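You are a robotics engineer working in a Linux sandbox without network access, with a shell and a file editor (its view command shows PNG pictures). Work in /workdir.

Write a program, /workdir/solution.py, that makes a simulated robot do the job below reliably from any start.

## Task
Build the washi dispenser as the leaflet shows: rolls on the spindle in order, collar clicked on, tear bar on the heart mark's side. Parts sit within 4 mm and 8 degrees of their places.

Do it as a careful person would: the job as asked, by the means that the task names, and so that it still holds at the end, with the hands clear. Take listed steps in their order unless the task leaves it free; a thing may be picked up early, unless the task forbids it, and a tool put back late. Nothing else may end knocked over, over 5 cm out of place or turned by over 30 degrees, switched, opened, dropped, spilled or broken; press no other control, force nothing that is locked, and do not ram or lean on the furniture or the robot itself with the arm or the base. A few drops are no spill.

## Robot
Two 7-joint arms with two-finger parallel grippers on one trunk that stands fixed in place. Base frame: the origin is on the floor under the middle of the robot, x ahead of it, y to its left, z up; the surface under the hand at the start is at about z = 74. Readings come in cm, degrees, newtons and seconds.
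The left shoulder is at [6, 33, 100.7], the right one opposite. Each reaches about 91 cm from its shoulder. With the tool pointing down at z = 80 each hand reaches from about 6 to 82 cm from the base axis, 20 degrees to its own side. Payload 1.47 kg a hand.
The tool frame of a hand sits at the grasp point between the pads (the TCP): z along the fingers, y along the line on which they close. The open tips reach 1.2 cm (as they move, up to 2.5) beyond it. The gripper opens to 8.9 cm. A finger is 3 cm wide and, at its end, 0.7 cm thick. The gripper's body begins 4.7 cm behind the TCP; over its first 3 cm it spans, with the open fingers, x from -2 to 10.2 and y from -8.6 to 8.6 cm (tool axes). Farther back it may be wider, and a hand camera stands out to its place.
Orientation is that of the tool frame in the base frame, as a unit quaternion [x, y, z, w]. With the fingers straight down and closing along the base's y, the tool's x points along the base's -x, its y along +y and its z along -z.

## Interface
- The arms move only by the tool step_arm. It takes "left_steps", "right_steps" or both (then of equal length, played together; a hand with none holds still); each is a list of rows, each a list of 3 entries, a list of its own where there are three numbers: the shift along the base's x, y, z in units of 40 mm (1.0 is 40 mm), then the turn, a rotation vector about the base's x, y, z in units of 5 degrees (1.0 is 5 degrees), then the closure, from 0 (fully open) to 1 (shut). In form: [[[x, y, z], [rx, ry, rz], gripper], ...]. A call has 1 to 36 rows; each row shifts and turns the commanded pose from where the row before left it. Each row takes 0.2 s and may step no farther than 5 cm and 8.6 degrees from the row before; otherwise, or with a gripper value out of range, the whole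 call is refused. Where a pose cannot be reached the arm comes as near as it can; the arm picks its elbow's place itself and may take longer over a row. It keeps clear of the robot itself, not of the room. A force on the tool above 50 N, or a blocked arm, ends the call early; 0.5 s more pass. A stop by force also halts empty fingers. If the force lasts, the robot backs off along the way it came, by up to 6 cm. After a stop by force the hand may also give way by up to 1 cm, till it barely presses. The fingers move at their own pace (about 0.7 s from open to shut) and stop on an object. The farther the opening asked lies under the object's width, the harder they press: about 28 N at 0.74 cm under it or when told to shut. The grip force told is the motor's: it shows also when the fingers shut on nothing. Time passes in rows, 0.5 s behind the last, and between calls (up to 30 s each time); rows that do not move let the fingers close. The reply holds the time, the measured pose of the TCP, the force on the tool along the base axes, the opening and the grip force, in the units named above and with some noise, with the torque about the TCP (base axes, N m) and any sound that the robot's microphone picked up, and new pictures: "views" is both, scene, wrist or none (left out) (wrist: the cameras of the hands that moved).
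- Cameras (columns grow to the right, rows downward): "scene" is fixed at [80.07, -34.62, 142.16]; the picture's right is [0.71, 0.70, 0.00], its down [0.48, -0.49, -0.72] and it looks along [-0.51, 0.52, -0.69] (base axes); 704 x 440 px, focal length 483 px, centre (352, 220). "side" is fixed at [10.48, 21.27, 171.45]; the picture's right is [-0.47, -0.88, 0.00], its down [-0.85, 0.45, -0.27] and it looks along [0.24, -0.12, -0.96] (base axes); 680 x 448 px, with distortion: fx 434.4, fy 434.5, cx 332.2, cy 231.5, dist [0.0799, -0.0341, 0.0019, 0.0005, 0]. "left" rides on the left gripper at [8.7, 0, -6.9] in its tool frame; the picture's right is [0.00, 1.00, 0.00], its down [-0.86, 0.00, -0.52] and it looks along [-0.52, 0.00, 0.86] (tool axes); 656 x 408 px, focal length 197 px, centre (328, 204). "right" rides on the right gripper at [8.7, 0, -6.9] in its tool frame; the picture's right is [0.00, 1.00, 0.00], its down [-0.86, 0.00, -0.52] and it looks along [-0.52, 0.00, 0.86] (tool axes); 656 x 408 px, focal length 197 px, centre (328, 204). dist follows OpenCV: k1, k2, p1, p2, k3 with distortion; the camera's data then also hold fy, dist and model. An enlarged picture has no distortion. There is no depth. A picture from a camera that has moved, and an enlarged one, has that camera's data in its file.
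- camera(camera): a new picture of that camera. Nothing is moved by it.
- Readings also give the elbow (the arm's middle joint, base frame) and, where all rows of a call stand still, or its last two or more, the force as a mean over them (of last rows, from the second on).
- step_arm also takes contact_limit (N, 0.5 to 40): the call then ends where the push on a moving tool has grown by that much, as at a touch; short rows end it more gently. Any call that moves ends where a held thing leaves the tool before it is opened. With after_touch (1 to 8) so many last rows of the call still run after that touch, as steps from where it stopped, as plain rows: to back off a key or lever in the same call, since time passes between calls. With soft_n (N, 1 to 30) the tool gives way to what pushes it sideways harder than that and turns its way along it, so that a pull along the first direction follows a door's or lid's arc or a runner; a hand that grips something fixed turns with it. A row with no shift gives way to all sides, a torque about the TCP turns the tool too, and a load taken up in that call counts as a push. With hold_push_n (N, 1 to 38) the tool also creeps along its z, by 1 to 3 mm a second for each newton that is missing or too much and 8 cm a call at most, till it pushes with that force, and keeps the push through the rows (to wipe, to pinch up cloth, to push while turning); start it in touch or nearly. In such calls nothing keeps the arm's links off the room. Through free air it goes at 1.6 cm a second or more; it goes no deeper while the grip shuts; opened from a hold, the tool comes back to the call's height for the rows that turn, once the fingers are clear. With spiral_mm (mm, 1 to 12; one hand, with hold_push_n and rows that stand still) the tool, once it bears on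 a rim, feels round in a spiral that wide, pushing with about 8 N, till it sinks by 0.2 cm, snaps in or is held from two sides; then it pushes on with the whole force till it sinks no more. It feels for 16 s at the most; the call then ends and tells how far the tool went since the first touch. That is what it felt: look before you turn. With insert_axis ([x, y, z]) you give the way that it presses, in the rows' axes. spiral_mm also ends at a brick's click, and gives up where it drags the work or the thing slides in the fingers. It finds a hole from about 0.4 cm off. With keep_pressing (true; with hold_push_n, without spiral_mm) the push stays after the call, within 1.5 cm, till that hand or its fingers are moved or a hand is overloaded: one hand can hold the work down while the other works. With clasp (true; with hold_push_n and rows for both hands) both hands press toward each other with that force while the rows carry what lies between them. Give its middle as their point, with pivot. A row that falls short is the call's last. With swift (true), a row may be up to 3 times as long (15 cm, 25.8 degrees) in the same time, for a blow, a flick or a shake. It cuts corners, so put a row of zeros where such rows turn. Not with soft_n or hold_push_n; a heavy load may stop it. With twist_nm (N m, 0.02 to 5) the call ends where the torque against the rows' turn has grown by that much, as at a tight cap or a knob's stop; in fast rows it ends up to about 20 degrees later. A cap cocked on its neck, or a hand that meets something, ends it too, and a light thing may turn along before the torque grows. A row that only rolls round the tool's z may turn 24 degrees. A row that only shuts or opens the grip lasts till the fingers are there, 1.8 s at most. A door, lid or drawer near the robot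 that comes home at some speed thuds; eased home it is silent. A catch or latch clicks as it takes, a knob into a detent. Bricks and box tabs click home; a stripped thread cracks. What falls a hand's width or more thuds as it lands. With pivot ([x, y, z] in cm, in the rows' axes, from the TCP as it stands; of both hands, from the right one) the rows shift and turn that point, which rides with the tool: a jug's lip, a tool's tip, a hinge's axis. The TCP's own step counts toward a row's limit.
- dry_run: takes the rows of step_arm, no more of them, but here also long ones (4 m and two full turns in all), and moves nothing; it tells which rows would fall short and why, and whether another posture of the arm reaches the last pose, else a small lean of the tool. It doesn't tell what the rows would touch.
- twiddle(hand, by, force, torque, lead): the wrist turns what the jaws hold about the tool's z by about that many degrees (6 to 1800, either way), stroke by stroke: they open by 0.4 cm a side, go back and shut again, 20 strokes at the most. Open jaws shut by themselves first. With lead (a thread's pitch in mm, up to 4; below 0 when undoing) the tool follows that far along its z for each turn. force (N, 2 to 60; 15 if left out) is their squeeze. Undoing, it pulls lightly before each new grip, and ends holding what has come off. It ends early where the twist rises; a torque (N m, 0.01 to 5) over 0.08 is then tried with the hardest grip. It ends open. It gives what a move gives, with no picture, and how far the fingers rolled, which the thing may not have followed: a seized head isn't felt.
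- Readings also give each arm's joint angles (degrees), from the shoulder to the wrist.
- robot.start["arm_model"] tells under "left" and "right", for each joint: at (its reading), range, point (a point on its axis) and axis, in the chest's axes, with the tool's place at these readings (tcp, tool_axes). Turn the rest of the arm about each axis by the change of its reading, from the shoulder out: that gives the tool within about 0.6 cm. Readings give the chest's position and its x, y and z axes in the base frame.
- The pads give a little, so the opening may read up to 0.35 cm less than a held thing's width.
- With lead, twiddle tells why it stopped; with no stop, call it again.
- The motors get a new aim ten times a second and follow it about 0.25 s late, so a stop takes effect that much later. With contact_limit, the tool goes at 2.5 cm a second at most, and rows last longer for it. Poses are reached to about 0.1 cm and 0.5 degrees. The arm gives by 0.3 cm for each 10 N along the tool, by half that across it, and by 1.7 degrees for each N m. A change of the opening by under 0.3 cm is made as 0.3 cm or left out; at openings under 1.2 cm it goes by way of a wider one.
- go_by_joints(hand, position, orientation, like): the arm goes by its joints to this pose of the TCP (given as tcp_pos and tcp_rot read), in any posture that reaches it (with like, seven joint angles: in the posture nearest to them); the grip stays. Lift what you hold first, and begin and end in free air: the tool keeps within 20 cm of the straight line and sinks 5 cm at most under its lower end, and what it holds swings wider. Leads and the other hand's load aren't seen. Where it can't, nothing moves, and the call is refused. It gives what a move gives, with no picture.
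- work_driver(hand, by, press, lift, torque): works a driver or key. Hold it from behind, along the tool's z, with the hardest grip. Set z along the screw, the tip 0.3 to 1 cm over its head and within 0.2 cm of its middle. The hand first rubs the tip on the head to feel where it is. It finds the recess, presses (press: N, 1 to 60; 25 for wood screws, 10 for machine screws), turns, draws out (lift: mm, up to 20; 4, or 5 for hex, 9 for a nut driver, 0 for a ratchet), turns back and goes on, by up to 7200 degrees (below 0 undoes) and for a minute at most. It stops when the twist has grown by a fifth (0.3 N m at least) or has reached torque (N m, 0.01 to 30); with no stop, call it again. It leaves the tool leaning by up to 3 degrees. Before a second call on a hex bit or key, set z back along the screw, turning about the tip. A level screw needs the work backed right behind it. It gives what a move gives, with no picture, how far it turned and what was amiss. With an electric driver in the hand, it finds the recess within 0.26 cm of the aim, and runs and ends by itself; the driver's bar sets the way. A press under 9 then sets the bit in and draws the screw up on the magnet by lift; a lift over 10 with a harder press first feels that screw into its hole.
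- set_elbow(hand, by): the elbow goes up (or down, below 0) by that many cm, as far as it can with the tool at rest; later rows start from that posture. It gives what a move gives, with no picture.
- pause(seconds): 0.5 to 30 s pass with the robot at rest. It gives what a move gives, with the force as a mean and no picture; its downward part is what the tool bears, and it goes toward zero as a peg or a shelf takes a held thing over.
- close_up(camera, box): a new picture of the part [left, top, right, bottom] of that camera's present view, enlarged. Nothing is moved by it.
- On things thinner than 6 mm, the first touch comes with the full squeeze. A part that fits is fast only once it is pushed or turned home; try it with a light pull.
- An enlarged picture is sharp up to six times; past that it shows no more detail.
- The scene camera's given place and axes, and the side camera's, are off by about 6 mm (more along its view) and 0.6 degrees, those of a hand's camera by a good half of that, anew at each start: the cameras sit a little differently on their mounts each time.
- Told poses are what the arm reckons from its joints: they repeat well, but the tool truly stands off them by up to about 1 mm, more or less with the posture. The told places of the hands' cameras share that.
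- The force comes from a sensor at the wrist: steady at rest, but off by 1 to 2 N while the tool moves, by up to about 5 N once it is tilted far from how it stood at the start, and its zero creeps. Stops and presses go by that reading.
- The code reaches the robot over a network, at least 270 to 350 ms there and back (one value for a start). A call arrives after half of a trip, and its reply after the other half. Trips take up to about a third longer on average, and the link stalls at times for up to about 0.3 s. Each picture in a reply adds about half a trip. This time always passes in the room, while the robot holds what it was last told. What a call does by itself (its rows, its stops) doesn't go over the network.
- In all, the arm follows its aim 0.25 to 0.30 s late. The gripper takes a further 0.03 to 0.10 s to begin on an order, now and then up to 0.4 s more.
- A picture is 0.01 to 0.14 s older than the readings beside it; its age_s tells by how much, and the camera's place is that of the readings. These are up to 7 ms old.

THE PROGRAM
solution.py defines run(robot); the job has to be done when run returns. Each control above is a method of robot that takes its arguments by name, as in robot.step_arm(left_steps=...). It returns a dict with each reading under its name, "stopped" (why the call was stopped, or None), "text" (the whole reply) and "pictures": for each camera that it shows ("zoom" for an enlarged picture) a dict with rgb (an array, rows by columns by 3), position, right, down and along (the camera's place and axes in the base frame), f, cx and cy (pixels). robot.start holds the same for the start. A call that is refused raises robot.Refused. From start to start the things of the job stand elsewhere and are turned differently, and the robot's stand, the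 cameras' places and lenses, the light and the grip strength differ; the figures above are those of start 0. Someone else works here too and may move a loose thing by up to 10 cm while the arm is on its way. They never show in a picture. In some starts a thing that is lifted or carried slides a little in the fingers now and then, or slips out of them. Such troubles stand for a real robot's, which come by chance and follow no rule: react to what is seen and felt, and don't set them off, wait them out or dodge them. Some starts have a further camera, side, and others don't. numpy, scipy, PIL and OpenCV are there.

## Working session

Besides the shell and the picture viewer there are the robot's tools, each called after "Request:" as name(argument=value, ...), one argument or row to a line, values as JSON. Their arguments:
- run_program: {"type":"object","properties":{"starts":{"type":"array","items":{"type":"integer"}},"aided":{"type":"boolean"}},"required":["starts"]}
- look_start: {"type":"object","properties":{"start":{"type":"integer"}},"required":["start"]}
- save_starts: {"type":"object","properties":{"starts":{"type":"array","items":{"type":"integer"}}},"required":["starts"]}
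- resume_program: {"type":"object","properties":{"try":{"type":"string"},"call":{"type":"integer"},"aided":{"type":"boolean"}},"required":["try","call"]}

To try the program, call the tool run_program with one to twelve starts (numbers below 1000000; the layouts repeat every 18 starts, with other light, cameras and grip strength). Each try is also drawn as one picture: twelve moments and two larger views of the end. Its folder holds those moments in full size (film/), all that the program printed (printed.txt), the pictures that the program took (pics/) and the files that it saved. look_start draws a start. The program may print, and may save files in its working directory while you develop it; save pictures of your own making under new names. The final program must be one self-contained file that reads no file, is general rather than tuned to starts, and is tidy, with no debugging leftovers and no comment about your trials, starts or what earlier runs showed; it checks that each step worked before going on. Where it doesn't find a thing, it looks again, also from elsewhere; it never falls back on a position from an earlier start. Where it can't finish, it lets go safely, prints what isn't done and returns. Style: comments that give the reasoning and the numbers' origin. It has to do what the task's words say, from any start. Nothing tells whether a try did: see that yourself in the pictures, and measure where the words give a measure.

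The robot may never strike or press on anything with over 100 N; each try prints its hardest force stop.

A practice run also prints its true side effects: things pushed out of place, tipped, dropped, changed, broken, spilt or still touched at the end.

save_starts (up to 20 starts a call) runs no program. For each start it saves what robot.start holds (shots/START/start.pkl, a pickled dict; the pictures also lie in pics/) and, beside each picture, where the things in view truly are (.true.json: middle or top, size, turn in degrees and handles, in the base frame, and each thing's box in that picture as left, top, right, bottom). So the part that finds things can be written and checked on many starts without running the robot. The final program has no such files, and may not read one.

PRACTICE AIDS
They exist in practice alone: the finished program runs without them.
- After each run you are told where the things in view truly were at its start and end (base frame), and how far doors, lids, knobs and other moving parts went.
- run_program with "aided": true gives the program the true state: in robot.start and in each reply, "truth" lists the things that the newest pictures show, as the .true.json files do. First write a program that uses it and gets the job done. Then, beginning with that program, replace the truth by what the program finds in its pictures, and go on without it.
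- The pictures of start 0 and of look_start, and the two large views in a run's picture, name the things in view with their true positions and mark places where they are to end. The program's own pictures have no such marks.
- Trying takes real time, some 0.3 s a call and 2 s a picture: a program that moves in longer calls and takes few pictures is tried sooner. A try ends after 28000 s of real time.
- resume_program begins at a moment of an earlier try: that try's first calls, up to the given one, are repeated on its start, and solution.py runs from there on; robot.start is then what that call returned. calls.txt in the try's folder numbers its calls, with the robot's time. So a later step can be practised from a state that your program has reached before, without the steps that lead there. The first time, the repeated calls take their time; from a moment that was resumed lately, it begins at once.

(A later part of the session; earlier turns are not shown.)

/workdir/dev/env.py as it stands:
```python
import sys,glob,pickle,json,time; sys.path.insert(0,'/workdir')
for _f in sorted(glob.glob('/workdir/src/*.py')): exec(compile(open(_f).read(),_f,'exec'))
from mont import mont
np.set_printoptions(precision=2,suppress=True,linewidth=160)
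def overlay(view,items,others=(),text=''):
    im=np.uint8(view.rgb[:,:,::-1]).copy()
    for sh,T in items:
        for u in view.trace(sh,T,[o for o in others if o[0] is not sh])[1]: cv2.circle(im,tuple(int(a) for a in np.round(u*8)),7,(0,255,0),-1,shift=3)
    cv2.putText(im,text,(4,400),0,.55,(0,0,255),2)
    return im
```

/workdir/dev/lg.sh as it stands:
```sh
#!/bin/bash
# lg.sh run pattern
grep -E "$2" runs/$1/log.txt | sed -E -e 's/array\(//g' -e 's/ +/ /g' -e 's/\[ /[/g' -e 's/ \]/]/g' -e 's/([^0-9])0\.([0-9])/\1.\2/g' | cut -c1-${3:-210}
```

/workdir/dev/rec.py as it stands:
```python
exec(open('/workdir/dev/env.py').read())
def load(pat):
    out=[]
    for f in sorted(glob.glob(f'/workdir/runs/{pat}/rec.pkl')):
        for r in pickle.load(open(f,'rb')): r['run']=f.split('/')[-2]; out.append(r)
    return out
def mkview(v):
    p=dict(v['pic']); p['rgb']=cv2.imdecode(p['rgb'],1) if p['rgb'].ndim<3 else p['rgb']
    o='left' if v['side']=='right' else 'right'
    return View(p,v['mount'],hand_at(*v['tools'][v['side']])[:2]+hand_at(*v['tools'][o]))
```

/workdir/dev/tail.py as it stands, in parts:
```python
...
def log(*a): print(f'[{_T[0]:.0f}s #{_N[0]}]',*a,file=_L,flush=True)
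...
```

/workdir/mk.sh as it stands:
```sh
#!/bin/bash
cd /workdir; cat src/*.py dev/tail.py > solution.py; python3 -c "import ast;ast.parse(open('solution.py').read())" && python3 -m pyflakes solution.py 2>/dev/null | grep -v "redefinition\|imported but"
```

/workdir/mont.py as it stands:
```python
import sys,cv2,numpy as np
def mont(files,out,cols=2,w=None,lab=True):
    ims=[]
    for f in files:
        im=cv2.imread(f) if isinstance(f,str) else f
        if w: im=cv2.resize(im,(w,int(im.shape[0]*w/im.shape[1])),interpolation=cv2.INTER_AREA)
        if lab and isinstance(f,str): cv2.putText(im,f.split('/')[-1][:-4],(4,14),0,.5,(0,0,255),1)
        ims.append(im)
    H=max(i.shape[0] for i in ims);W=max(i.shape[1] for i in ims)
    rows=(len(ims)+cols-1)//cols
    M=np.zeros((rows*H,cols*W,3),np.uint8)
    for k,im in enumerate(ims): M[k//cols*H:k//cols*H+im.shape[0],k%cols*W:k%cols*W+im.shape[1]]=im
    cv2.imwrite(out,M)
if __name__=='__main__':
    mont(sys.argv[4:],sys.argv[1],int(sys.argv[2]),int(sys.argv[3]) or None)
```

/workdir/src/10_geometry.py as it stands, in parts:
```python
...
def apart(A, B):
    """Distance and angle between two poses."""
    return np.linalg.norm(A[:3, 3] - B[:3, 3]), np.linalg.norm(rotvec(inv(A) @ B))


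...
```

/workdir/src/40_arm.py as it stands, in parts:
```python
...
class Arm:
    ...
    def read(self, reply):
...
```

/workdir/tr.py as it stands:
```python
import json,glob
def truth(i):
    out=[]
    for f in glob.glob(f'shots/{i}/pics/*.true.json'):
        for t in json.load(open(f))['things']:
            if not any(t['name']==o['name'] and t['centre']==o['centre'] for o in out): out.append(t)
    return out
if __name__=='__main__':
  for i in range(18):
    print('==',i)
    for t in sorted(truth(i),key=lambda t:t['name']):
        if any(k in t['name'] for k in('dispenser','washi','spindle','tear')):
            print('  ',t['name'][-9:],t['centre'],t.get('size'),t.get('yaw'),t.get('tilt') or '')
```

View /workdir/v/a.png

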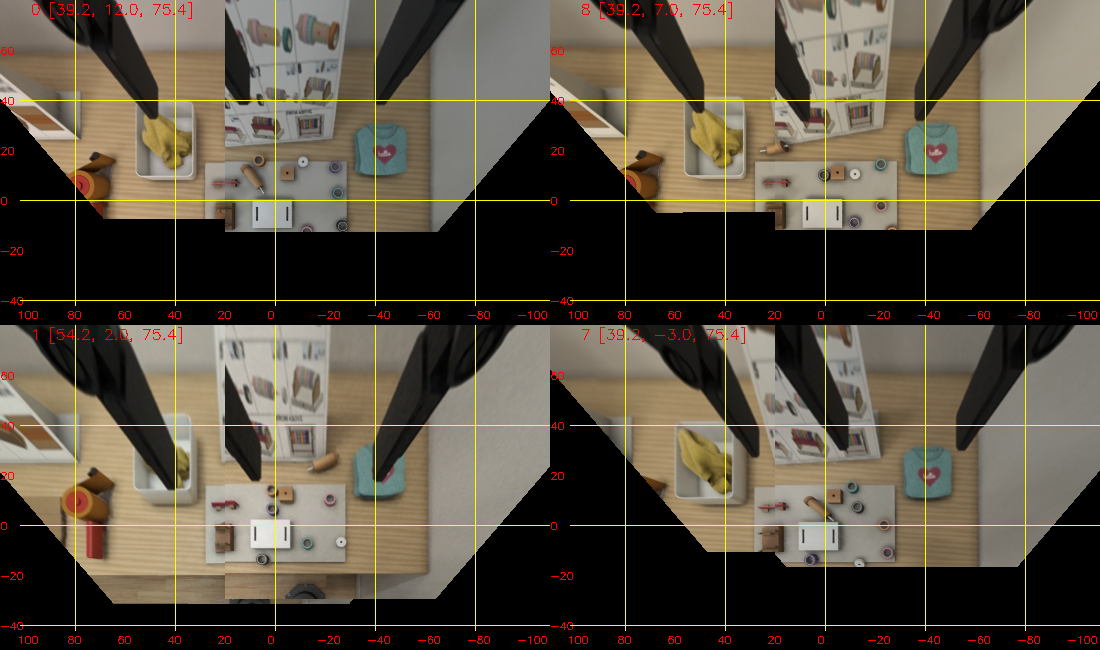

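View /workdir/v/b.png

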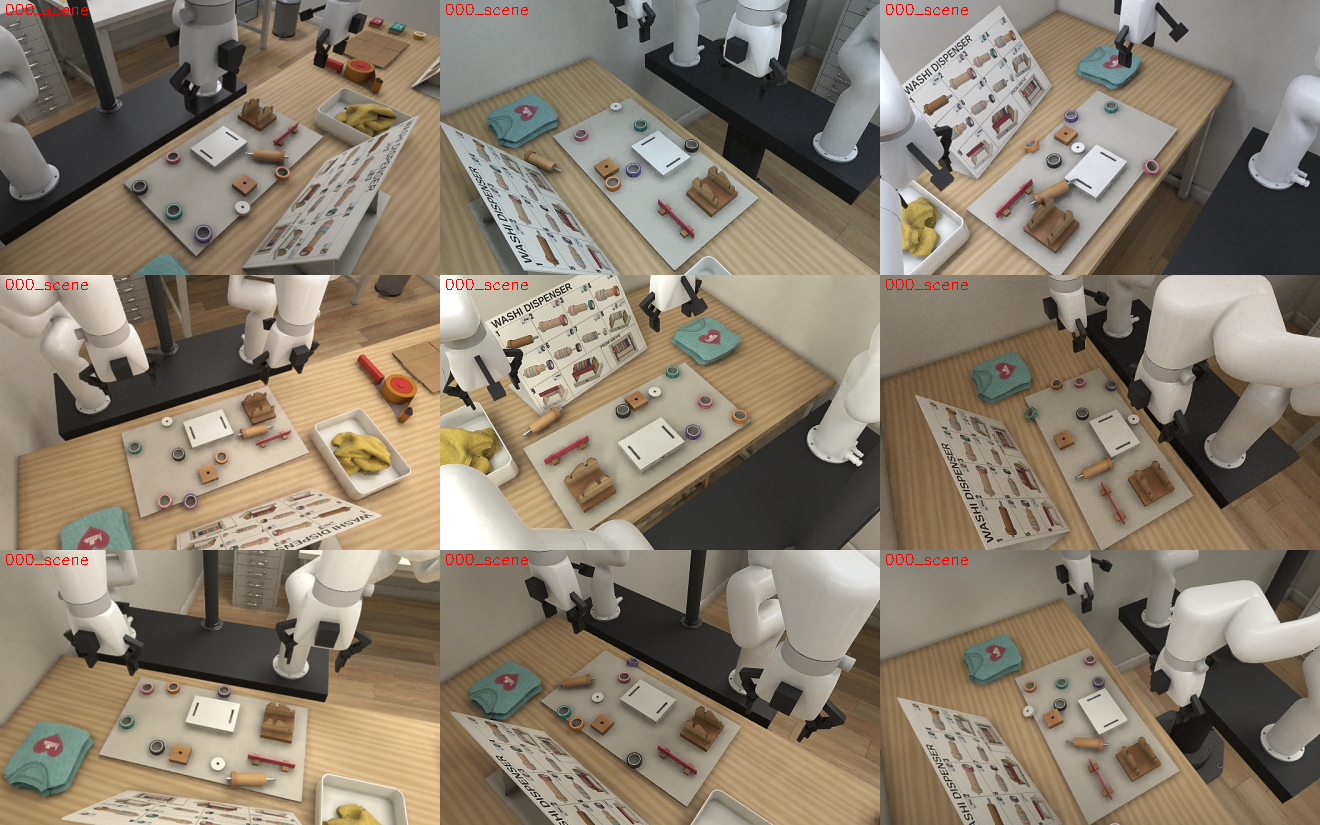

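```bash
cd /workdir; cat > dev/t22.py <<'E'
exec(open('/workdir/dev/env.py').read())
from tr import truth
for i in range(18):
    s=pickle.load(open(f'shots/{i}/start.pkl','rb')); b=[t for t in truth(i) if 'board' in t['name']][0]['centre']
    print(i,b[:2],'R',np.round(s['right_joint angles']),np.round(s['right_elbow']),np.round(s['right_tcp_pos']),'L',np.round(s['left_joint angles']),np.round(s['left_elbow']))
print(s['arm_model']['right'])
E
python3 dev/t22.py; cp solution.py /tmp/sol_bak.py; cat > solution.py <<'E'
def run(robot):
    s=robot.start
    print({k:v for k,v in s.items() if k.startswith('right') or k in('stopped',)})
    for c in ('scene','right','left'): robot.camera(camera=c)
E
```

```text
0 [39.2, 12.0] R [  24.    5.   13.   91.   -1.   84. -142.] [ 13. -29. 129.] [ 46.  -3. 109.] L [  85.  -40.  -69.  112.  -38.   86. -155.] [  9.  51. 124.]
1 [54.2, 2.0] R [  86.  -23.  -51.  115.  -18.   80. -140.] [ 10. -42. 129.] [ 44. -16. 106.] L [  38.  -20.  -15.  120.   -5.   79. -155.] [  3.  37. 130.]
2 [49.2, -3.0] R [  84.  -25.  -49.  114.  -19.   83. -140.] [  9. -42. 129.] [ 43. -17. 107.] L [ 111.  -47.  -82.   99.  -47.   90. -147.] [ 18.  51. 121.]
3 [54.2, -3.0] R [  76.  -41.  -43.  124.  -26.   88. -139.] [  5. -49. 125.] [ 39. -24. 107.] L [  51.  -17.  -13.  116.   -4.   80. -141.] [  4.  37. 130.]
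4 [39.2, 2.0] R [  63.  -31.  -25.  122.  -13.   87. -138.] [  3. -44. 128.] [ 35. -17. 109.] L [  38.  -20.  -16.  127.   -6.   72. -155.] [  3.  37. 130.]
5 [39.2, 2.0] R [  64.  -29.  -25.  120.  -12.   87. -138.] [  4. -43. 129.] [ 36. -16. 109.] L [  38.  -20.  -16.  123.   -5.   77. -155.] [  3.  37. 130.]
6 [44.2, -3.0] R [  79.  -33.  -48.  127.  -25.   78. -138.] [  8. -47. 127.] [ 41. -21. 102.] L [  40.  -13.  -13.  115.   -3.   77. -152.] [  6.  35. 130.]
7 [39.2, -3.0] R [-65. -40.  46. 124.  28.  87. 151.] [  3. -17. 125.] [ 41. -34. 106.] L [  27.    2.    8.  110.   -0.   68. -145.] [ 11.  30. 130.]
8 [39.2, 7.0] R [  28.   -2.    4.  108.    0.   74. -147.] [ 10. -31. 130.] [ 46.  -8. 103.] L [  89.  -33.  -77.  113.  -33.   77. -157.] [ 11.  48. 126.]
9 [49.2, 7.0] R [  36.   -9.    4.  111.    1.   79. -140.] [  6. -32. 130.] [ 39.  -5. 107.] L [  82.  -42.  -47.  124.  -30.   88. -135.] [  7.  51. 125.]
10 [39.2, -3.0] R [  79.  -35.  -47.  125.  -25.   81. -138.] [  7. -47. 127.] [ 41. -21. 104.] L [  28.   -5.    2.  112.    0.   73. -150.] [  8.  32. 130.]
11 [39.2, 12.0] R [  36.  -10.    4.  116.    1.   75. -141.] [  6. -33. 130.] [ 39.  -6. 104.] L [  66.  -44.  -36.  125.  -25.   93. -143.] [  2.  50. 125.]
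12 [39.2, 12.0] R [  28.   -1.    5.  106.    0.   76. -147.] [ 10. -31. 130.] [ 46.  -7. 105.] L [  75.  -55.  -45.  121.  -36.  101. -143.] [  4.  55. 121.]
13 [39.2, -8.0] R [-72. -30.  54. 122.  25.  78. 153.] [  6. -20. 128.] [ 46. -37. 103.] L [  40.  -12.   -1.  114.   -0.   78. -141.] [  5.  34. 130.]
14 [39.2, 12.0] R [  27.    5.   11.   92.   -1.   83. -142.] [ 12. -29. 129.] [ 46.  -3. 108.] L [-75. -21.  42. 113.  14.  84. 144.] [  8.  25. 129.]
15 [54.2, -3.0] R [  90.  -48.  -58.  123.  -39.   88. -135.] [ 11. -53. 122.] [ 44. -27. 102.] L [  40.  -15.  -14.  121.   -4.   74. -153.] [  5.  36. 130.]
16 [44.2, 2.0] R [  84.  -28.  -50.  120.  -21.   80. -139.] [  9. -44. 128.] [ 43. -18. 105.] L [  93.  -27.  -68.  120.  -27.   73. -145.] [ 11.  44. 128.]
17 [49.2, 7.0] R [  82.  -25.  -48.  115.  -18.   82. -140.] [  9. -43. 129.] [ 43. -17. 107.] L [  73.  -42.  -39.  120.  -25.   94. -141.] [  4.  50. 125.]
{'at': [82.36, -24.64, -48.1, 115.42, -18.24, 82.02, -140.37], 'range': [[-175.0, 175.0], [-116.0, 118.0], [-175.0, 175.0], [-3.0, 181.0], [-175.0, 175.0], [-95.0, 178.0], [-175.0, 175.0]], 'point': [[6.0, -33.0, 0.0], [6.0, -33.0, 0.0], [4.38, -45.11, 26.63], [8.67, -42.47, 28.09], [37.14, -22.06, 30.63], [37.14, -22.06, 30.63], [42.99, -17.21, 20.94]], 'axis': [[0.0, 0.0, 1.0], [-0.9911, 0.1329, 0.0], [-0.0554, -0.4133, 0.9089], [-0.572, 0.7593, 0.3104], [0.763, 0.6314, -0.1386], [-0.6375, 0.7704, 0.0003], [0.0, 0.0004, -1.0]], 'slides': [False, False, False, False, False, False, False], 'tcp': [42.99, -17.21, 5.96], 'tool_axes': [[-1.0, 0.0004, 0.0], [0.0004, 1.0, 0.0004], [0.0, 0.0004, -1.0]]}
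```

Request:
resume_program(
  try="014_start227",
  call=20,
)

```text
start 227: the program ran to its end; ended at 45 s after 3 calls; force stops 1, the hardest at 50 N; side effects: none; picture: runs/015_start227/film.png
truly, at the start (base frame, cm): dispenser cheek middle [30.2, 31.4, 78.7], turned -90.0 degrees; dispenser cheek middle [36.2, 31.4, 78.7], turned -90.0 degrees; tear bar middle [45.7, 31.0, 76.5], turned -90.0 degrees; roll spindle middle [45.3, 20.2, 76.7], turned 87.0 degrees; washi roll middle [34.3, -12.3, 75.8], turned -14.0 degrees; washi roll middle [54.6, -8.1, 75.7], turned -46.0 degrees; washi roll middle [42.0, -15.4, 75.8], turned 46.0 degrees; washi roll middle [24.9, -5.6, 75.8], turned 175.0 degrees; washi roll middle [39.6, 0.4, 75.8], turned 124.0 degrees; spindle collar middle [25.8, 10.4, 75.6], turned 3.0 degrees; folded teal t-shirt middle [58.2, -28.4, 77.0], turned -89.0 degrees; folded teal t-shirt middle [58.8, -27.9, 75.0], turned -91.0 degrees; dispenser base middle [34.2, 12.0, 76.0], turned -90.0 degrees; dispenser kit board middle [39.2, 12.0, 75.4], turned -90.0 degrees; dispenser leaflet middle [71.1, 12.1, 87.3], turned -83.0 degrees
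truly, at the end (base frame, cm): dispenser cheek middle [30.2, 31.4, 78.7], turned -90.0 degrees; dispenser cheek middle [36.2, 31.4, 78.7], turned -90.0 degrees; tear bar middle [45.7, 31.0, 76.5], turned -90.0 degrees; roll spindle middle [45.3, 20.2, 76.7], turned 87.0 degrees; washi roll middle [34.3, -12.3, 75.8], turned -14.0 degrees; washi roll middle [54.6, -8.1, 75.7], turned -46.0 degrees; washi roll middle [42.0, -15.4, 75.8], turned 46.0 degrees; washi roll middle [24.9, -5.6, 75.8], turned 175.0 degrees; washi roll middle [39.6, 0.4, 75.8], turned 124.0 degrees; spindle collar middle [25.8, 10.4, 75.6], turned 3.0 degrees; dispenser base middle [34.2, 12.0, 76.0], turned -90.0 degrees
{'stopped': 'stopped (right hand): the force on the tool passed its limit at 50 N (the readings are from after the stop); the commanded pose is now the measured one', 'right_tcp_pos': [28.74, -40.66, 109.12], 'right_tcp_rot': [1.0, 0.026, 0.002, 0.002], 'right_ft_force': [0.0, 0.4, 0.0], 'right_ft_torque': [-0.06, 0.0, -0.01], 'right_gripper_width': 8.89, 'right_gripper_force': 0.0, 'right_joint angles': [-16.9, -46.4, -0.9, 134.2, -0.8, 92.0, -20.5], 'right_elbow': [-10.9, -28.0, 124.68]}
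```

Request:
resume_program(
  try="014_start225",
  call=57,
)

```text
start 225: the program ran to its end; ended at 107 s after 3 calls; force stops 1, the hardest at 50 N; side effects: none; picture: runs/016_start225/film.png
truly, at the start (base frame, cm): dispenser cheek middle [40.2, 26.4, 78.7], turned -90.0 degrees; dispenser cheek middle [46.2, 26.4, 78.7], turned -90.0 degrees; tear bar middle [55.7, 26.0, 76.5], turned -90.0 degrees; roll spindle middle [56.0, 15.4, 76.7], turned -105.0 degrees; washi roll middle [37.2, -19.2, 75.8], turned -38.0 degrees; washi roll middle [63.9, -5.2, 75.8], turned -71.0 degrees; washi roll middle [34.4, 9.0, 75.8], turned 129.0 degrees; washi roll middle [34.3, -8.9, 75.8], turned -175.0 degrees; washi roll middle [56.6, 7.3, 75.8], turned 176.0 degrees; spindle collar middle [53.2, -8.9, 75.6], turned -112.0 degrees; dispenser base middle [44.2, 7.0, 76.0], turned -90.0 degrees; dispenser kit board middle [49.2, 7.0, 75.4], turned -90.0 degrees; yellow t-shirt middle [71.4, 48.3, 77.7], its own corners (two of the hem, then the upper outer ends) [[72.8, 43.4, 74.5], [66.8, 45.2, 74.6], [62.7, 48.1, 74.5], [72.7, 51.8, 74.6]], the middle of its top edge [66.8, 46.5, 79.1], 18% lying open; t-shirt basket middle [70.2, 48.0, 77.2], turned 0.0 degrees
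truly, at the end (base frame, cm): dispenser cheek middle [40.2, 26.4, 78.7], turned -90.0 degrees; dispenser cheek middle [46.2, 26.4, 78.7], turned -90.0 degrees; tear bar middle [55.7, 26.0, 76.5], turned -90.0 degrees; roll spindle middle [56.0, 15.4, 76.7], turned -105.0 degrees; washi roll middle [37.2, -19.2, 75.8], turned -38.0 degrees; washi roll middle [63.9, -5.2, 75.8], turned -71.0 degrees; washi roll middle [34.4, 9.0, 75.8], turned 129.0 degrees; washi roll middle [34.3, -8.9, 75.8], turned -175.0 degrees; washi roll middle [56.6, 7.3, 75.8], turned 176.0 degrees; spindle collar middle [53.2, -8.9, 75.6], turned -112.0 degrees; dispenser kit board middle [49.2, 7.0, 75.4], turned -90.0 degrees; dispenser base middle [44.2, 7.0, 76.0], turned -90.0 degrees; yellow t-shirt middle [71.4, 48.3, 77.7], its own corners (two of the hem, then the upper outer ends) [[72.8, 43.4, 74.5], [66.8, 45.2, 74.6], [62.7, 48.1, 74.5], [72.7, 51.8, 74.6]], the middle of its top edge [66.8, 46.5, 79.1], 18% lying open; t-shirt basket middle [70.2, 48.0, 77.2], turned 0.0 degrees; dispenser leaflet middle [83.3, 4.6, 87.3], turned -94.0 degrees
{'stopped': 'stopped (right hand): the force on the tool passed its limit at 50 N (the readings are from after the stop); the commanded pose is now the measured one', 'right_tcp_pos': [33.18, -45.61, 112.42], 'right_tcp_rot': [1.0, 0.002, 0.004, -0.001], 'right_ft_force': [-2.5, 3.9, 0.4], 'right_ft_torque': [-0.3, -0.19, -0.22], 'right_gripper_width': 8.87, 'right_gripper_force': 0.1, 'right_joint angles': [-18.8, -33.5, -4.2, 121.3, -2.1, 91.7, -22.7], 'right_elbow': [-5.32, -29.61, 127.99]}
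```

Request:
resume_program(
  try="014_start224",
  call=79,
)

```text
start 224: the program ran to its end; ended at 128 s after 3 calls; force stops 0; side effects: none; picture: runs/017_start224/film.png
truly, at the start (base frame, cm): dispenser cheek middle [30.2, 26.4, 78.7], turned -90.0 degrees; dispenser cheek middle [36.2, 26.4, 78.7], turned -90.0 degrees; tear bar middle [45.7, 26.0, 76.5], turned -90.0 degrees; roll spindle middle [58.8, 26.8, 75.6], turned 8.0 degrees; washi roll middle [37.0, -14.6, 75.8], turned 60.0 degrees; washi roll middle [52.4, -14.5, 75.8], turned 177.0 degrees; washi roll middle [27.0, -18.7, 75.8], turned 120.0 degrees; washi roll middle [30.7, -4.6, 75.8], turned 152.0 degrees; washi roll middle [48.4, 6.7, 75.8], turned 15.0 degrees; spindle collar middle [48.8, -4.9, 75.6], turned 110.0 degrees; folded teal t-shirt middle [58.2, -33.4, 77.0], turned -89.0 degrees; dispenser base middle [34.2, 7.0, 76.0], turned -90.0 degrees; folded teal t-shirt middle [58.8, -32.8, 75.0], turned -91.0 degrees; dispenser kit board middle [39.2, 7.0, 75.4], turned -90.0 degrees; dispenser leaflet middle [73.4, 6.7, 87.3], turned -80.0 degrees
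truly, at the end (base frame, cm): dispenser cheek middle [30.2, 26.4, 78.7], turned -90.0 degrees; dispenser cheek middle [36.2, 26.4, 78.7], turned -90.0 degrees; tear bar middle [45.7, 26.0, 76.5], turned -90.0 degrees; roll spindle middle [58.8, 26.8, 75.6], turned 8.0 degrees; washi roll middle [37.0, -14.6, 75.8], turned 60.0 degrees; washi roll middle [52.4, -14.5, 75.8], turned 177.0 degrees; washi roll middle [27.0, -18.7, 75.8], turned 120.0 degrees; washi roll middle [30.7, -4.6, 75.8], turned 152.0 degrees; washi roll middle [48.4, 6.7, 75.8], turned 15.0 degrees; spindle collar middle [48.8, -4.9, 75.6], turned 110.0 degrees; dispenser kit board middle [39.2, 7.0, 75.4], turned -90.0 degrees; dispenser base middle [34.2, 7.0, 76.0], turned -90.0 degrees; yellow t-shirt middle [61.3, 48.3, 77.7], its own corners (two of the hem, then the upper outer ends) [[62.8, 43.5, 74.5], [56.8, 45.2, 74.6], [52.6, 48.1, 74.5], [62.6, 51.8, 74.6]], the middle of its top edge [56.8, 46.5, 79.1], 18% lying open; dispenser leaflet middle [73.4, 6.7, 87.3], turned -80.0 degrees; t-shirt basket middle [60.2, 48.0, 77.2], turned 0.0 degrees
{'stopped': 'stopped (right hand): the arm was blocked (forearm on something outside); the commanded pose is now the measured one', 'right_tcp_pos': [26.36, -10.65, 108.57], 'right_tcp_rot': [0.721, 0.687, 0.073, -0.056], 'right_ft_force': [-0.2, -0.2, 0.0], 'right_ft_torque': [0.03, -0.04, -0.02], 'right_gripper_width': 8.88, 'right_gripper_force': 0.0, 'right_joint angles': [38.3, -41.8, 2.9, 135.0, 9.0, 78.8, -47.8], 'right_elbow': [-6.39, -42.5, 126.11]}
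```

```bash
cd /workdir; ./mk.sh; ls runs/017_start224/pics runs/015_start227/pics; python3 mont.py v/a.png 2 600 runs/017_start224/pics/*scene.png runs/015_start227/pics/*scene.png runs/015_start227/pics/*_right.png 2>&1 | tail -1
```

```text
runs/015_start227/pics:
028_scene.json
028_scene.png
029_right.json
029_right.png
030_left.json
030_left.png

runs/017_start224/pics:
100_scene.json
100_scene.png
101_right.json
101_right.png
102_left.json
102_left.png
```

View /workdir/v/a.png

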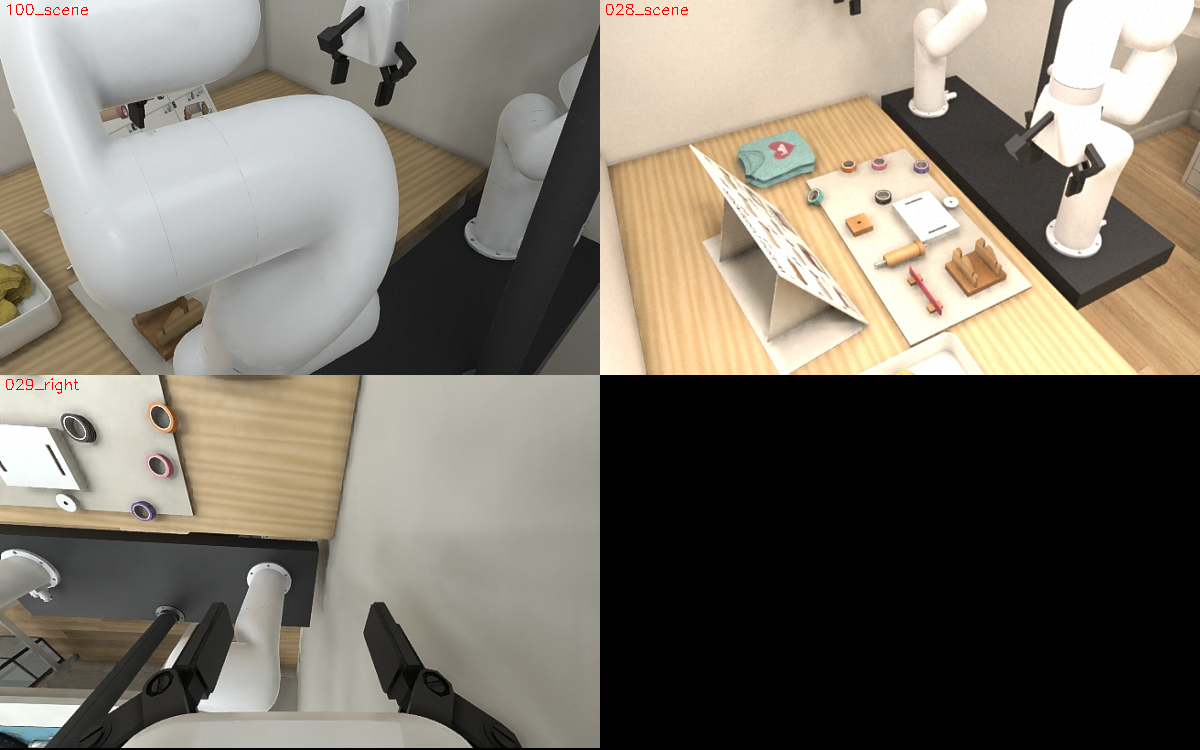

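```bash
cd /workdir; cat > dev/ctx.sh <<'E'
#!/bin/bash
# ctx.sh run pattern before after [width]
grep -v "TEXT [a-z_]* \['stops so far[^']*'\]$" runs/$1/log.txt | grep -m1 -B$3 -A$4 -E "$2" | sed -E -e 's/array\(//g' -e 's/ +/ /g' -e 's/\[ /[/g' -e 's/ \]/]/g' -e 's/([^0-9])0\.([0-9])/\1.\2/g' -e "s/'stops so far[^']*',? ?//" | cut -c1-${5:-220}
E
chmod +x dev/ctx.sh; dev/ctx.sh 014_start227 "left hand was stopped" 8 12; echo; dev/ctx.sh 014_start228 "left hand was stopped" 7 3; echo; dev/ctx.sh 014_start225 "fingers closed" 6 1; echo;  dev/ctx.sh 014_start231 "fingers closed to 4" 7 1; echo;  dev/ctx.sh 014_start231 "fingers closed to 2" 6 1
```

```text
[603s #328] CONFIRM second cheek 2 .75 529 [.06 -0. .03 -.08 -.05 .09] | host .73 844 [.04 -.01 .02 -.02 -.01 .03] | obs [[.24, .2 , .06])] ('ERR', [.02, .01, .01]), np.float64(.1))
[603s #328] STEP spindle
[603s #328] PLAN spindle left [7. 27. 2. 105. 43. 74. -134.] w 4.2 G [1.13 0. .28] [-.71 0. -.71] open 6.0 9.5s
[615s #329] swing left [42.58 26.03 91.58] [20. -15. -9. 142. -3. 54. 14.] dq .6
[620s #330] swing left [51.96 11.19 86.42] [7. 27. 2. 105. 43. 74. -134.] dq .1
[620s #331] examine spindle .56 346 [49.18 6.5 81.87] [.01 .01 1.] d [.14 .29]
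[622s #332] line left [51.19 9.98 85.01] err [-.06 .1 .11] [-.1 -.26 -.09] F [-.6, -.3, .3] w 5.97 
[624s #333] line left [49.76 7.51 82.22] err [.83 1.35 1.55] [-.17 .46 .07] F [.9, -.5, .5] w 5.97 stopped in row 7 (
[624s #333] TROUBLE the left hand was stopped 2.2 cm short
[626s #334] open left 6.77 -> 6.75 .0 F [.7, -1.0, 1.6]
[629s #335] line left [52.37 11.99 87.31] err [-.06 -0. -.02] [-.08 -.29 .12] F [-.5, -.6, .2] w 6.75 
[631s #336] line left [52.31 11.99 92.69] err [-.13 0. -.03] [.22 -.46 -.11] F [-.5, -.6, .2] w 6.75 
[633s #337] line right [39.94 7.54 92.16] err [-.27 .05 -.32] [-.2 .45 -.18] F [.3, -.1, .5] w 8.89 
[636s #338] swing right [28.05 -40.79 108.65] [-18. -48. 0. 136. -1. 92. -20.] dq 1.3
[638s #339] swing left [43.79 12.64 108.36] [15. -7. 7. 105. 11. 86. -114.] dq 7.9
[638s #340] examine tear bar .74 178 [45.65 31.39 76.11] [0. -0. 1.] d [.48 2.51]
[638s #340] PLAN spindle left [7. 27. 2. 105. 43. 74. 47.] w 4.2 G [1.13 -0. .28] [-.71 0. -.71] open 6.0 10.1s
[648s #341] open left 8.9 -> 8.85 .1 F [-.3, -.4, .2]
[652s #342] swing left [51.91 11.28 86.41] [7. 27. 1. 105. 43. 74. 47.] dq .4
[652s #343] examine spindle .55 297 [49.24 6.44 81.9] [.01 .01 1.] d [.11 .44]
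[655s #344] line left [51.37 10.09 85.] err [.02 -0. .02] [-0. -.14 .02] F [-.2, -.2, .6] w 5.97 

[506s #261] STEP spindle
[506s #261] PLAN spindle left [7. 27. 2. 105. 43. 74. -134.] w 4.2 G [1.13 0. .28] [-.71 0. -.71] open 6.0 13.5s
[517s #262] swing left [42.68 25.96 91.86] [20. -16. -9. 142. -3. 53. 13.] dq .6
[521s #263] swing left [52.01 11.05 86.49] [6. 27. 3. 105. 43. 74. -133.] dq 1.3
[521s #264] examine spindle .61 345 [49.2 6.52 81.85] [.01 0. 1.] d [.23 .56]
[523s #265] line left [51.2 9.98 85.04] err [-.04 -.01 .08] [-.24 .03 -.06] F [3.0, -1.5, .4] w 5.96 
[526s #266] line left [49.77 7.52 82.22] err [.63 1.09 1.2] [-.13 .44 .11] F [4.5, -2.0, 1.1] w 5.96 stopped in row 8 (
[526s #266] TROUBLE the left hand was stopped 1.7 cm short
[527s #267] open left 6.76 -> 6.76 .0 F [4.3, -1.3, 1.2]
[530s #268] line left [52.16 11.64 86.96] err [-.01 -.08 -.02] [-.02 -.26 -.01] F [3.1, -1.7, .6] w 6.76 
[532s #269] line left [52.15 11.56 92.72] err [-.03 -.08 .04] [.04 -.27 .03] F [3.0, -1.4, .5] w 6.76 

[404s #207] swing left [27.97 41.28 108.72] [-18. -48. -1. 136. -1. 92. -20.] dq 1.3
[406s #208] swing right [53.3 -8.98 83.7] [27. 21. -0. 112. -1. 47. 43.] dq .3
[406s #209] examine collar .8 229 [53.28 -8.96 75.65] [-0. -0. 1.] d [.12 .5]
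[408s #210] line right [53.25 -8.96 81.72] err [-.01 -.07 .02] [-.05 .37 .28] F [.0, -.1, -.3] w 5.61 
[411s #211] line right [53.25 -8.95 77.72] err [-.03 -.04 .04] [-.05 .37 .28] F [.3, .2, -.3] w 5.61 
[413s #212] open right 2.8 -> 2.79 .2 F [.3, .2, -.3]
[413s #212] TROUBLE the fingers closed to 2.8 cm on the collar
[414s #213] open right 3.59 -> 3.6 .1 F [.3, .1, -.4]

[286s #154] swing right [59.71 -12.44 90.02] [21. 24. 0. 97. 0. 59. 6.] dq .3
[288s #155] swing right [59.71 -12.4 83.68] [20. 28. 0. 101. 0. 51. 6.] dq .4
[288s #156] examine black roll .92 180 [59.79 -12.43 75.77] [.01 0. 1.] d [.11 .4]
[288s #156] colour black [.28 .29 .31] [142.55 137.63 123.23]
[290s #157] line right [59.81 -12.43 81.68] err [-0. -.05 .04] [.26 -.15 .06] F [.0, -.2, .3] w 6.01 
[293s #158] line right [59.79 -12.44 77.68] err [.02 -.07 -.03] [.26 -.15 .06] F [-.1, -.3, .3] w 6.01 
[295s #159] open right 3.85 -> 4.8 .1 F [.1, .0, .1]
[295s #159] TROUBLE the fingers closed to 4.8 cm on the black roll
[296s #160] open right 5.6 -> 5.55 .1 F [-.1, -.1, .0]

[354s #193] swing right [71.5 -15.97 90.06] [13. 61. -2. 34. 9. 92. -2.] dq 3.2
[355s #194] swing right [71.47 -16.04 83.52] [13. 60. -2. 47. 9. 81. -4.] dq 3.0
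[355s #195] examine collar .69 222 [69.85 -15.48 75.32] [.46 -0. .89] d [.12 .21]
[358s #196] line right [71.31 -15.89 81.51] err [.04 .08 .02] [-.06 .16 .07] F [-.1, -.1, .0] w 5.61 
[360s #197] line right [70.77 -15.53 77.57] err [.1 .06 .12] [-.16 .03 .07] F [.0, -.3, 2.3] w 5.61 
[362s #198] open right 2.8 -> 2.79 .0 F [-.1, -.2, .0]
[362s #198] TROUBLE the fingers closed to 2.8 cm on the collar
[363s #199] open right 3.59 -> 3.6 .0 F [-.1, -.1, .2]
```

```bash
cd /workdir; dev/ctx.sh 014_start227 "has left" 9 12 260; echo; dev/lg.sh 014_start225 "examine collar"; dev/lg.sh 014_start231 "examine (collar|black)"; for r in runs/014*; do echo $(basename $r) $(grep -h "LOWER" $r/log.txt | grep False | sed 's/ \+/ /g' | cut -d' ' -f1,4,5,10-13); done
```

```text
[696s #366] PLAN tear bar left [3. -2. -0. 142. -0. 41. -87.] w .3 G [0. 0. 1.98] [0. 0. -1.] open 2.1 .1s
[704s #367] swing left [45.6 31.16 84.52] [11. -3. -8. 142. -1. 41. -86.] dq 8.1
[704s #368] examine tear bar .79 281 [45.65 31.12 76.29] [-0. -.04 1.] d [.23 1.79]
[706s #369] line left [45.65 30.79 82.47] err [-0. -.03 -.05] [.34 -.07 -.05] F [-.4, -.3, .4] w 2.03 
[709s #370] line left [45.65 30.93 78.47] err [-.01 -.05 -.02] [.17 -.08 .11] F [-.4, -.2, .4] w 2.03 
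[710s #371] open left -.7 -> .27 24.9 F [-.2, -.5, .4]
[712s #372] line left [45.64 30.89 80.95] err [.05 -.04 -.06] [0. 0. 0.] F [-.5, -.3, .2] w .27 
[714s #373] line left [45.64 30.89 84.95] err [-.01 -.02 -.06] [-0. -0. .16] F [-.6, -.4, -.1] w .27 
[716s #374] TEXT go_by_joints ['stopped (left hand): the held thing left the tool; the commanded pose is now the measured one']
[716s #374] TROUBLE the tear bar has left the fingers
[717s #375] line left [37.11 16.25 92.98] err [.08 .35 -.19] [-0. .16 .33] F [-.7, -.4, .2] w .0 
[720s #376] swing right [28.18 -40.87 108.72] [-18. -47. 0. 135. -1. 92. -20.] dq 1.3
[721s #377] swing left [41.24 13.69 108.4] [24. -19. -0. 118. 10. 76. -69.] dq .3
[721s #378] examine tear bar .2 310 [37.78 16.6 86.97] [.08 .09 .99] d [.71 8.23]
[721s #379] examine tear bar .14 116 [45.12 31.3 76.62] [-.02 .04 1.] d [.51 2.98]
[721s #384] examine tear bar .76 381 [40.77 21.41 74.37] [1. -.04 -.03] d [.29 6.57]
[721s #384] TROUBLE there is no way to take the tear bar
[721s #385] examine tear bar .76 383 [40.77 21.37 74.41] [1. -.04 -.03] d [.94 1.27]
[721s #385] TROUBLE there is no way to take the tear bar
[721s #386] examine tear bar .74 297 [40.76 21.28 74.43] [1. -.04 -.04] d [.97 .55]
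[721s #386] TROUBLE there is no way to take the tear bar
[721s #387] examine tear bar .77 382 [40.76 21.26 74.43] [1. -.04 -.03] d [.99 .7]

[55s #39] examine collar .69 231 [53.23 -9.06 75.62] [0. .01 1.] d [.26 25.43]
[108s #67] examine collar .73 231 [53.26 -9.08 75.59] [0. .01 1.] d [.03 .19]
[406s #209] examine collar .8 229 [53.28 -8.96 75.65] [-0. -0. 1.] d [.12 .5]
[425s #221] examine collar .0 230 [53.23 -9.3 75.69] [.04 .49 .87] d [.37 29.31]
[425s #226] examine collar .73 232 [58.65 -9.21 75.63] [-0. 0. 1.] d [.17 25.88]
[438s #229] examine collar .81 229 [58.63 -9.08 75.65] [-0. -0. 1.] d [.14 .37]
[50s #38] examine collar .79 250 [69.7 -15.41 75.33] [.46 0. .89] d [.18 1.58]
[288s #156] examine black roll .92 180 [59.79 -12.43 75.77] [.01 0. 1.] d [.11 .4]
[306s #168] examine black roll .91 238 [59.8 -12.46 75.84] [0. -0. 1.] d [.09 .32]
[306s #169] examine collar .78 252 [69.75 -15.44 75.34] [.46 0. .89] d [.07 .2]
[314s #172] examine black roll .94 118 [59.84 -12.46 75.79] [.01 -0. 1.] d [.05 .22]
[355s #195] examine collar .69 222 [69.85 -15.48 75.32] [.46 -0. .89] d [.12 .21]
[375s #207] examine collar .07 247 [70.71 -15.61 75.51] [.38 .03 .93] d [.86 5.43]
[375s #212] examine collar .74 232 [74.33 -18.59 74.45] [0. -0. 1.] d [.15 .25]
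[387s #215] examine collar .81 229 [74.39 -18.59 74.53] [0. -0. 1.] d [.13 .11]
014_start216
014_start217
014_start220
014_start223
014_start224
014_start225
014_start226
014_start227
014_start228 [388s collar False 0.05 -0.04 2.57]
014_start230
014_start231
014_start232 [469s first cheek [ 0.1 -0. 1.38]
```

```bash
cd /workdir; cat > dev/st.py <<'E'
# slides in the fingers and low scores, from the records
exec(open('/workdir/dev/rec.py').read())
import collections
R=load(sys.argv[1]); S=collections.defaultdict(list)
for r in R:
    if r['what']!='sight': continue
    nm=r['name'].split()[-1]+('' if r['hostname']!='base' or r['name']!='spindle' else '*')
    S[nm,bool(r['held'])].append(r['score'])
    if r['held']:
        T=r['views'][0]['tools'][r['views'][0]['side']][0]; d=T[:3,:3].T@(r['pose']-r['guess'])[:3,3]; a=apart(r['pose'],r['guess'])[1]
        if np.linalg.norm(d)>.42 or a>4: print('slide',r['run'],r['n'],r['name'],d,round(a,1),np.array(r['score']))
for k,v in S.items(): print(k,len(v),'min',np.min(v,0),'med',np.median(v,0))
E
python3 dev/st.py '014*'
```

```text
slide 014_start217 79 spindle [-0.28  0.07  0.61] 1.4 [0.74 0.77]
slide 014_start217 246 first cheek [-0.06 -0.04  0.97] 2.0 [0.73 0.89]
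slide 014_start217 269 second cheek [ 0.15 -0.01  0.47] 2.0 [0.79 0.73]
slide 014_start220 277 spindle [0.09 0.06 0.37] 4.3 [0.53 0.68]
slide 014_start223 278 spindle [-0.14  0.03  0.65] 0.6 [0.56 0.68]
slide 014_start225 332 tear bar [-0.33  0.02  0.07] 5.3 [0.77 0.59]
slide 014_start226 237 second cheek [ 0.27 -0.08  0.94] 2.8 [0.75 0.77]
slide 014_start227 353 spindle [-0.18 -0.04  0.42] 5.6 [0.65 0.71]
slide 014_start228 286 spindle [-0.12 -0.06  0.55] 0.2 [0.63 0.63]
slide 014_start231 319 tear bar [-0.22  0.   -0.02] 4.2 [0.79 0.55]
slide 014_start232 52 spindle [-0.47 -0.06  0.83] 1.0 [0.67 0.77]
('spindle', True) 12 min [0.6  0.64] med [0.67 0.76]
('spindle', False) 11 min [0.61 0.68] med [0.66 0.72]
('roll', True) 55 min [0.63 0.55] med [0.73 0.65]
('roll', False) 55 min [0.71 0.51] med [0.82 0.59]
('collar', True) 12 min [0.46 0.66] med [0.57 0.69]
('collar', False) 11 min [0.63 0.6 ] med [0.69 0.63]
('cheek', True) 25 min [0.67 0.72] med [0.72 0.88]
('cheek', False) 42 min [0.56 0.55] med [0.73 0.7 ]
('spindle*', True) 13 min [0.49 0.63] med [0.57 0.68]
('spindle*', False) 21 min [0.45 0.58] med [0.63 0.66]
('bar', True) 11 min [0.68 0.55] med [0.72 0.6 ]
('bar', False) 20 min [0.71 0.54] med [0.8  0.58]
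```

```bash
cd /workdir; dev/lg.sh 014_start224 "examine spindle" | head -14; ls runs/014_start224/pics | sed -n 40,130p | grep png | tr '\n' ' '; dev/lg.sh 014_start225 "examine spindle" | head -8
```

```text
[10s #19] examine spindle .27 246 [54.61 26.08 76.6] [.02 -1. -.04] d [.31 6.22]
[10s #20] examine spindle .37 241 [18.96 32.73 76.78] [.01 -1. .01] d [.49 5.74]
[10s #21] examine spindle .26 246 [25.94 26.8 76.6] [-.02 -1. -.06] d [.49 1.17]
[80s #53] examine spindle .39 246 [18.22 34.32 74.87] [-.03 -1. -.05] d [1.86 1.56]
[80s #54] examine spindle .25 246 [22.41 27.41 76.16] [-0. -1. -.01] d [.46 2.24]
[80s #55] examine spindle .26 244 [22.69 30.79 75.91] [-0. -1. -.02] d [.5 1.93]
[80s #60] examine spindle .39 244 [18.23 34.32 74.88] [-.02 -1. -.04] d [1.85 6.24]
[80s #61] examine spindle .26 246 [22.44 29.41 76.22] [-.01 -1. -.03] d [.37 1.53]
[80s #62] examine spindle .24 253 [22.94 -7.61 75.97] [-.01 1. -0.] d [.44 2.92]
[103s #68] examine spindle .28 232 [52.25 7.71 80.18] [-.08 -.12 .99] d [.35 8.48]
[103s #69] examine spindle .24 262 [55.46 24.77 76.41] [-.01 1. -.03] d [.09 1.45]
[103s #70] examine spindle .26 232 [52.27 -3.12 80.7] [-.09 .09 .99] d [.33 6.96]
[115s #76] examine spindle .39 247 [23.33 11.46 76.62] [-.01 -1. -.02] d [.56 2.12]
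[115s #77] examine spindle .37 253 [23.34 -1.49 76.63] [-.01 -1. -.02] d [.29 2.15]
023_zoom.png 024_zoom.png 026_zoom.png 029_zoom.png 031_zoom.png 034_zoom.png 036_zoom.png 039_zoom.png 043_zoom.png 045_zoom.png 048_zoom.png 051_zoom.png 054_zoom.png 058_zoom.png 060_zoom.png 061_zoom.png 062_zoom.png 063_zoom.png 064_zoom.png 066_zoom.png 068_zoom.png 069_zoom.png 070_zoom.png 071_zoom.png 072_zoom.png 073_zoom.png 074_zoom.png 076_zoom.png 077_zoom.png 079_zoom.png 080_zoom.png 081_zoom.png 083_zoom.png 084_zoom.png 086_zoom.png 087_zoom.png 089_zoom.png 090_zoom.png 091_zoom.png 093_zoom.png 094_zoom.png 095_zoom.png 097_zoom.png 102_zoom.png 103_zoom.png 104_zoom.png [55s #40] examine spindle .28 248 [32.61 1.38 75.92] [-.01 1. -.03] d [.57 4.48]
[55s #41] examine spindle .27 243 [32.75 -1.34 76.15] [.02 1. .04] d [.63 5.7]
[55s #42] examine spindle .24 245 [33.01 30.66 75.85] [-.01 -1. -.01] d [.65 2.51]
[77s #48] examine spindle .28 248 [32.65 1.37 76.] [-.01 1. -.02] d [.49 4.96]
[77s #49] examine spindle .28 238 [32.71 -1.69 76.11] [.02 1. .04] d [.77 5.34]
[77s #50] examine spindle .25 245 [33.03 30.6 75.88] [-0. -1. 0.] d [.59 3.22]
[89s #56] examine spindle .6 282 [55.97 15.26 76.37] [-.97 .25 -.06] d [.21 .86]
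[108s #68] examine spindle .65 262 [55.98 15.28 76.57] [-.97 .25 -.05] d [.17 .7]
```

```bash
cd /workdir; cat runs/014_start224/pics/060_zoom.json; echo; cat >> dev/rec.py <<'E'
def zooms(run):
    calls=[int(l.split()[0]) for l in open(f'/workdir/runs/{run}/calls.txt') if 'close_up' in l]
    return dict(zip(calls,sorted(glob.glob(f'/workdir/runs/{run}/pics/*_zoom.png'),key=lambda f:int(f.split('/')[-1].split('_')[0]))))
E
python3 - <<'E'
exec(open('/workdir/dev/rec.py').read())
z=zooms('014_start224'); print(len(z),len(glob.glob('/workdir/runs/014_start224/pics/*_zoom.png')))
mont([z[k] for k in (49,50,51,52,64,65,66,67) if k in z],'v/a.png',3,440); print([k for k in z if 44<k<72])
E
```

```text
{"position": [43.55, 2.48, 116.87], "right": [-0.7051, -0.7091, 0.0007], "down": [-0.6672, 0.6639, 0.3378], "along": [-0.24, 0.2377, -0.9412], "f": 340.7, "cx": 151.9, "cy": 352.2, "age_s": 0.109}
243 243
[46, 48, 49, 50, 51, 52, 53, 54, 55, 56, 57, 58, 59, 60, 61, 62, 64, 65, 66, 67, 68, 69, 70]
```

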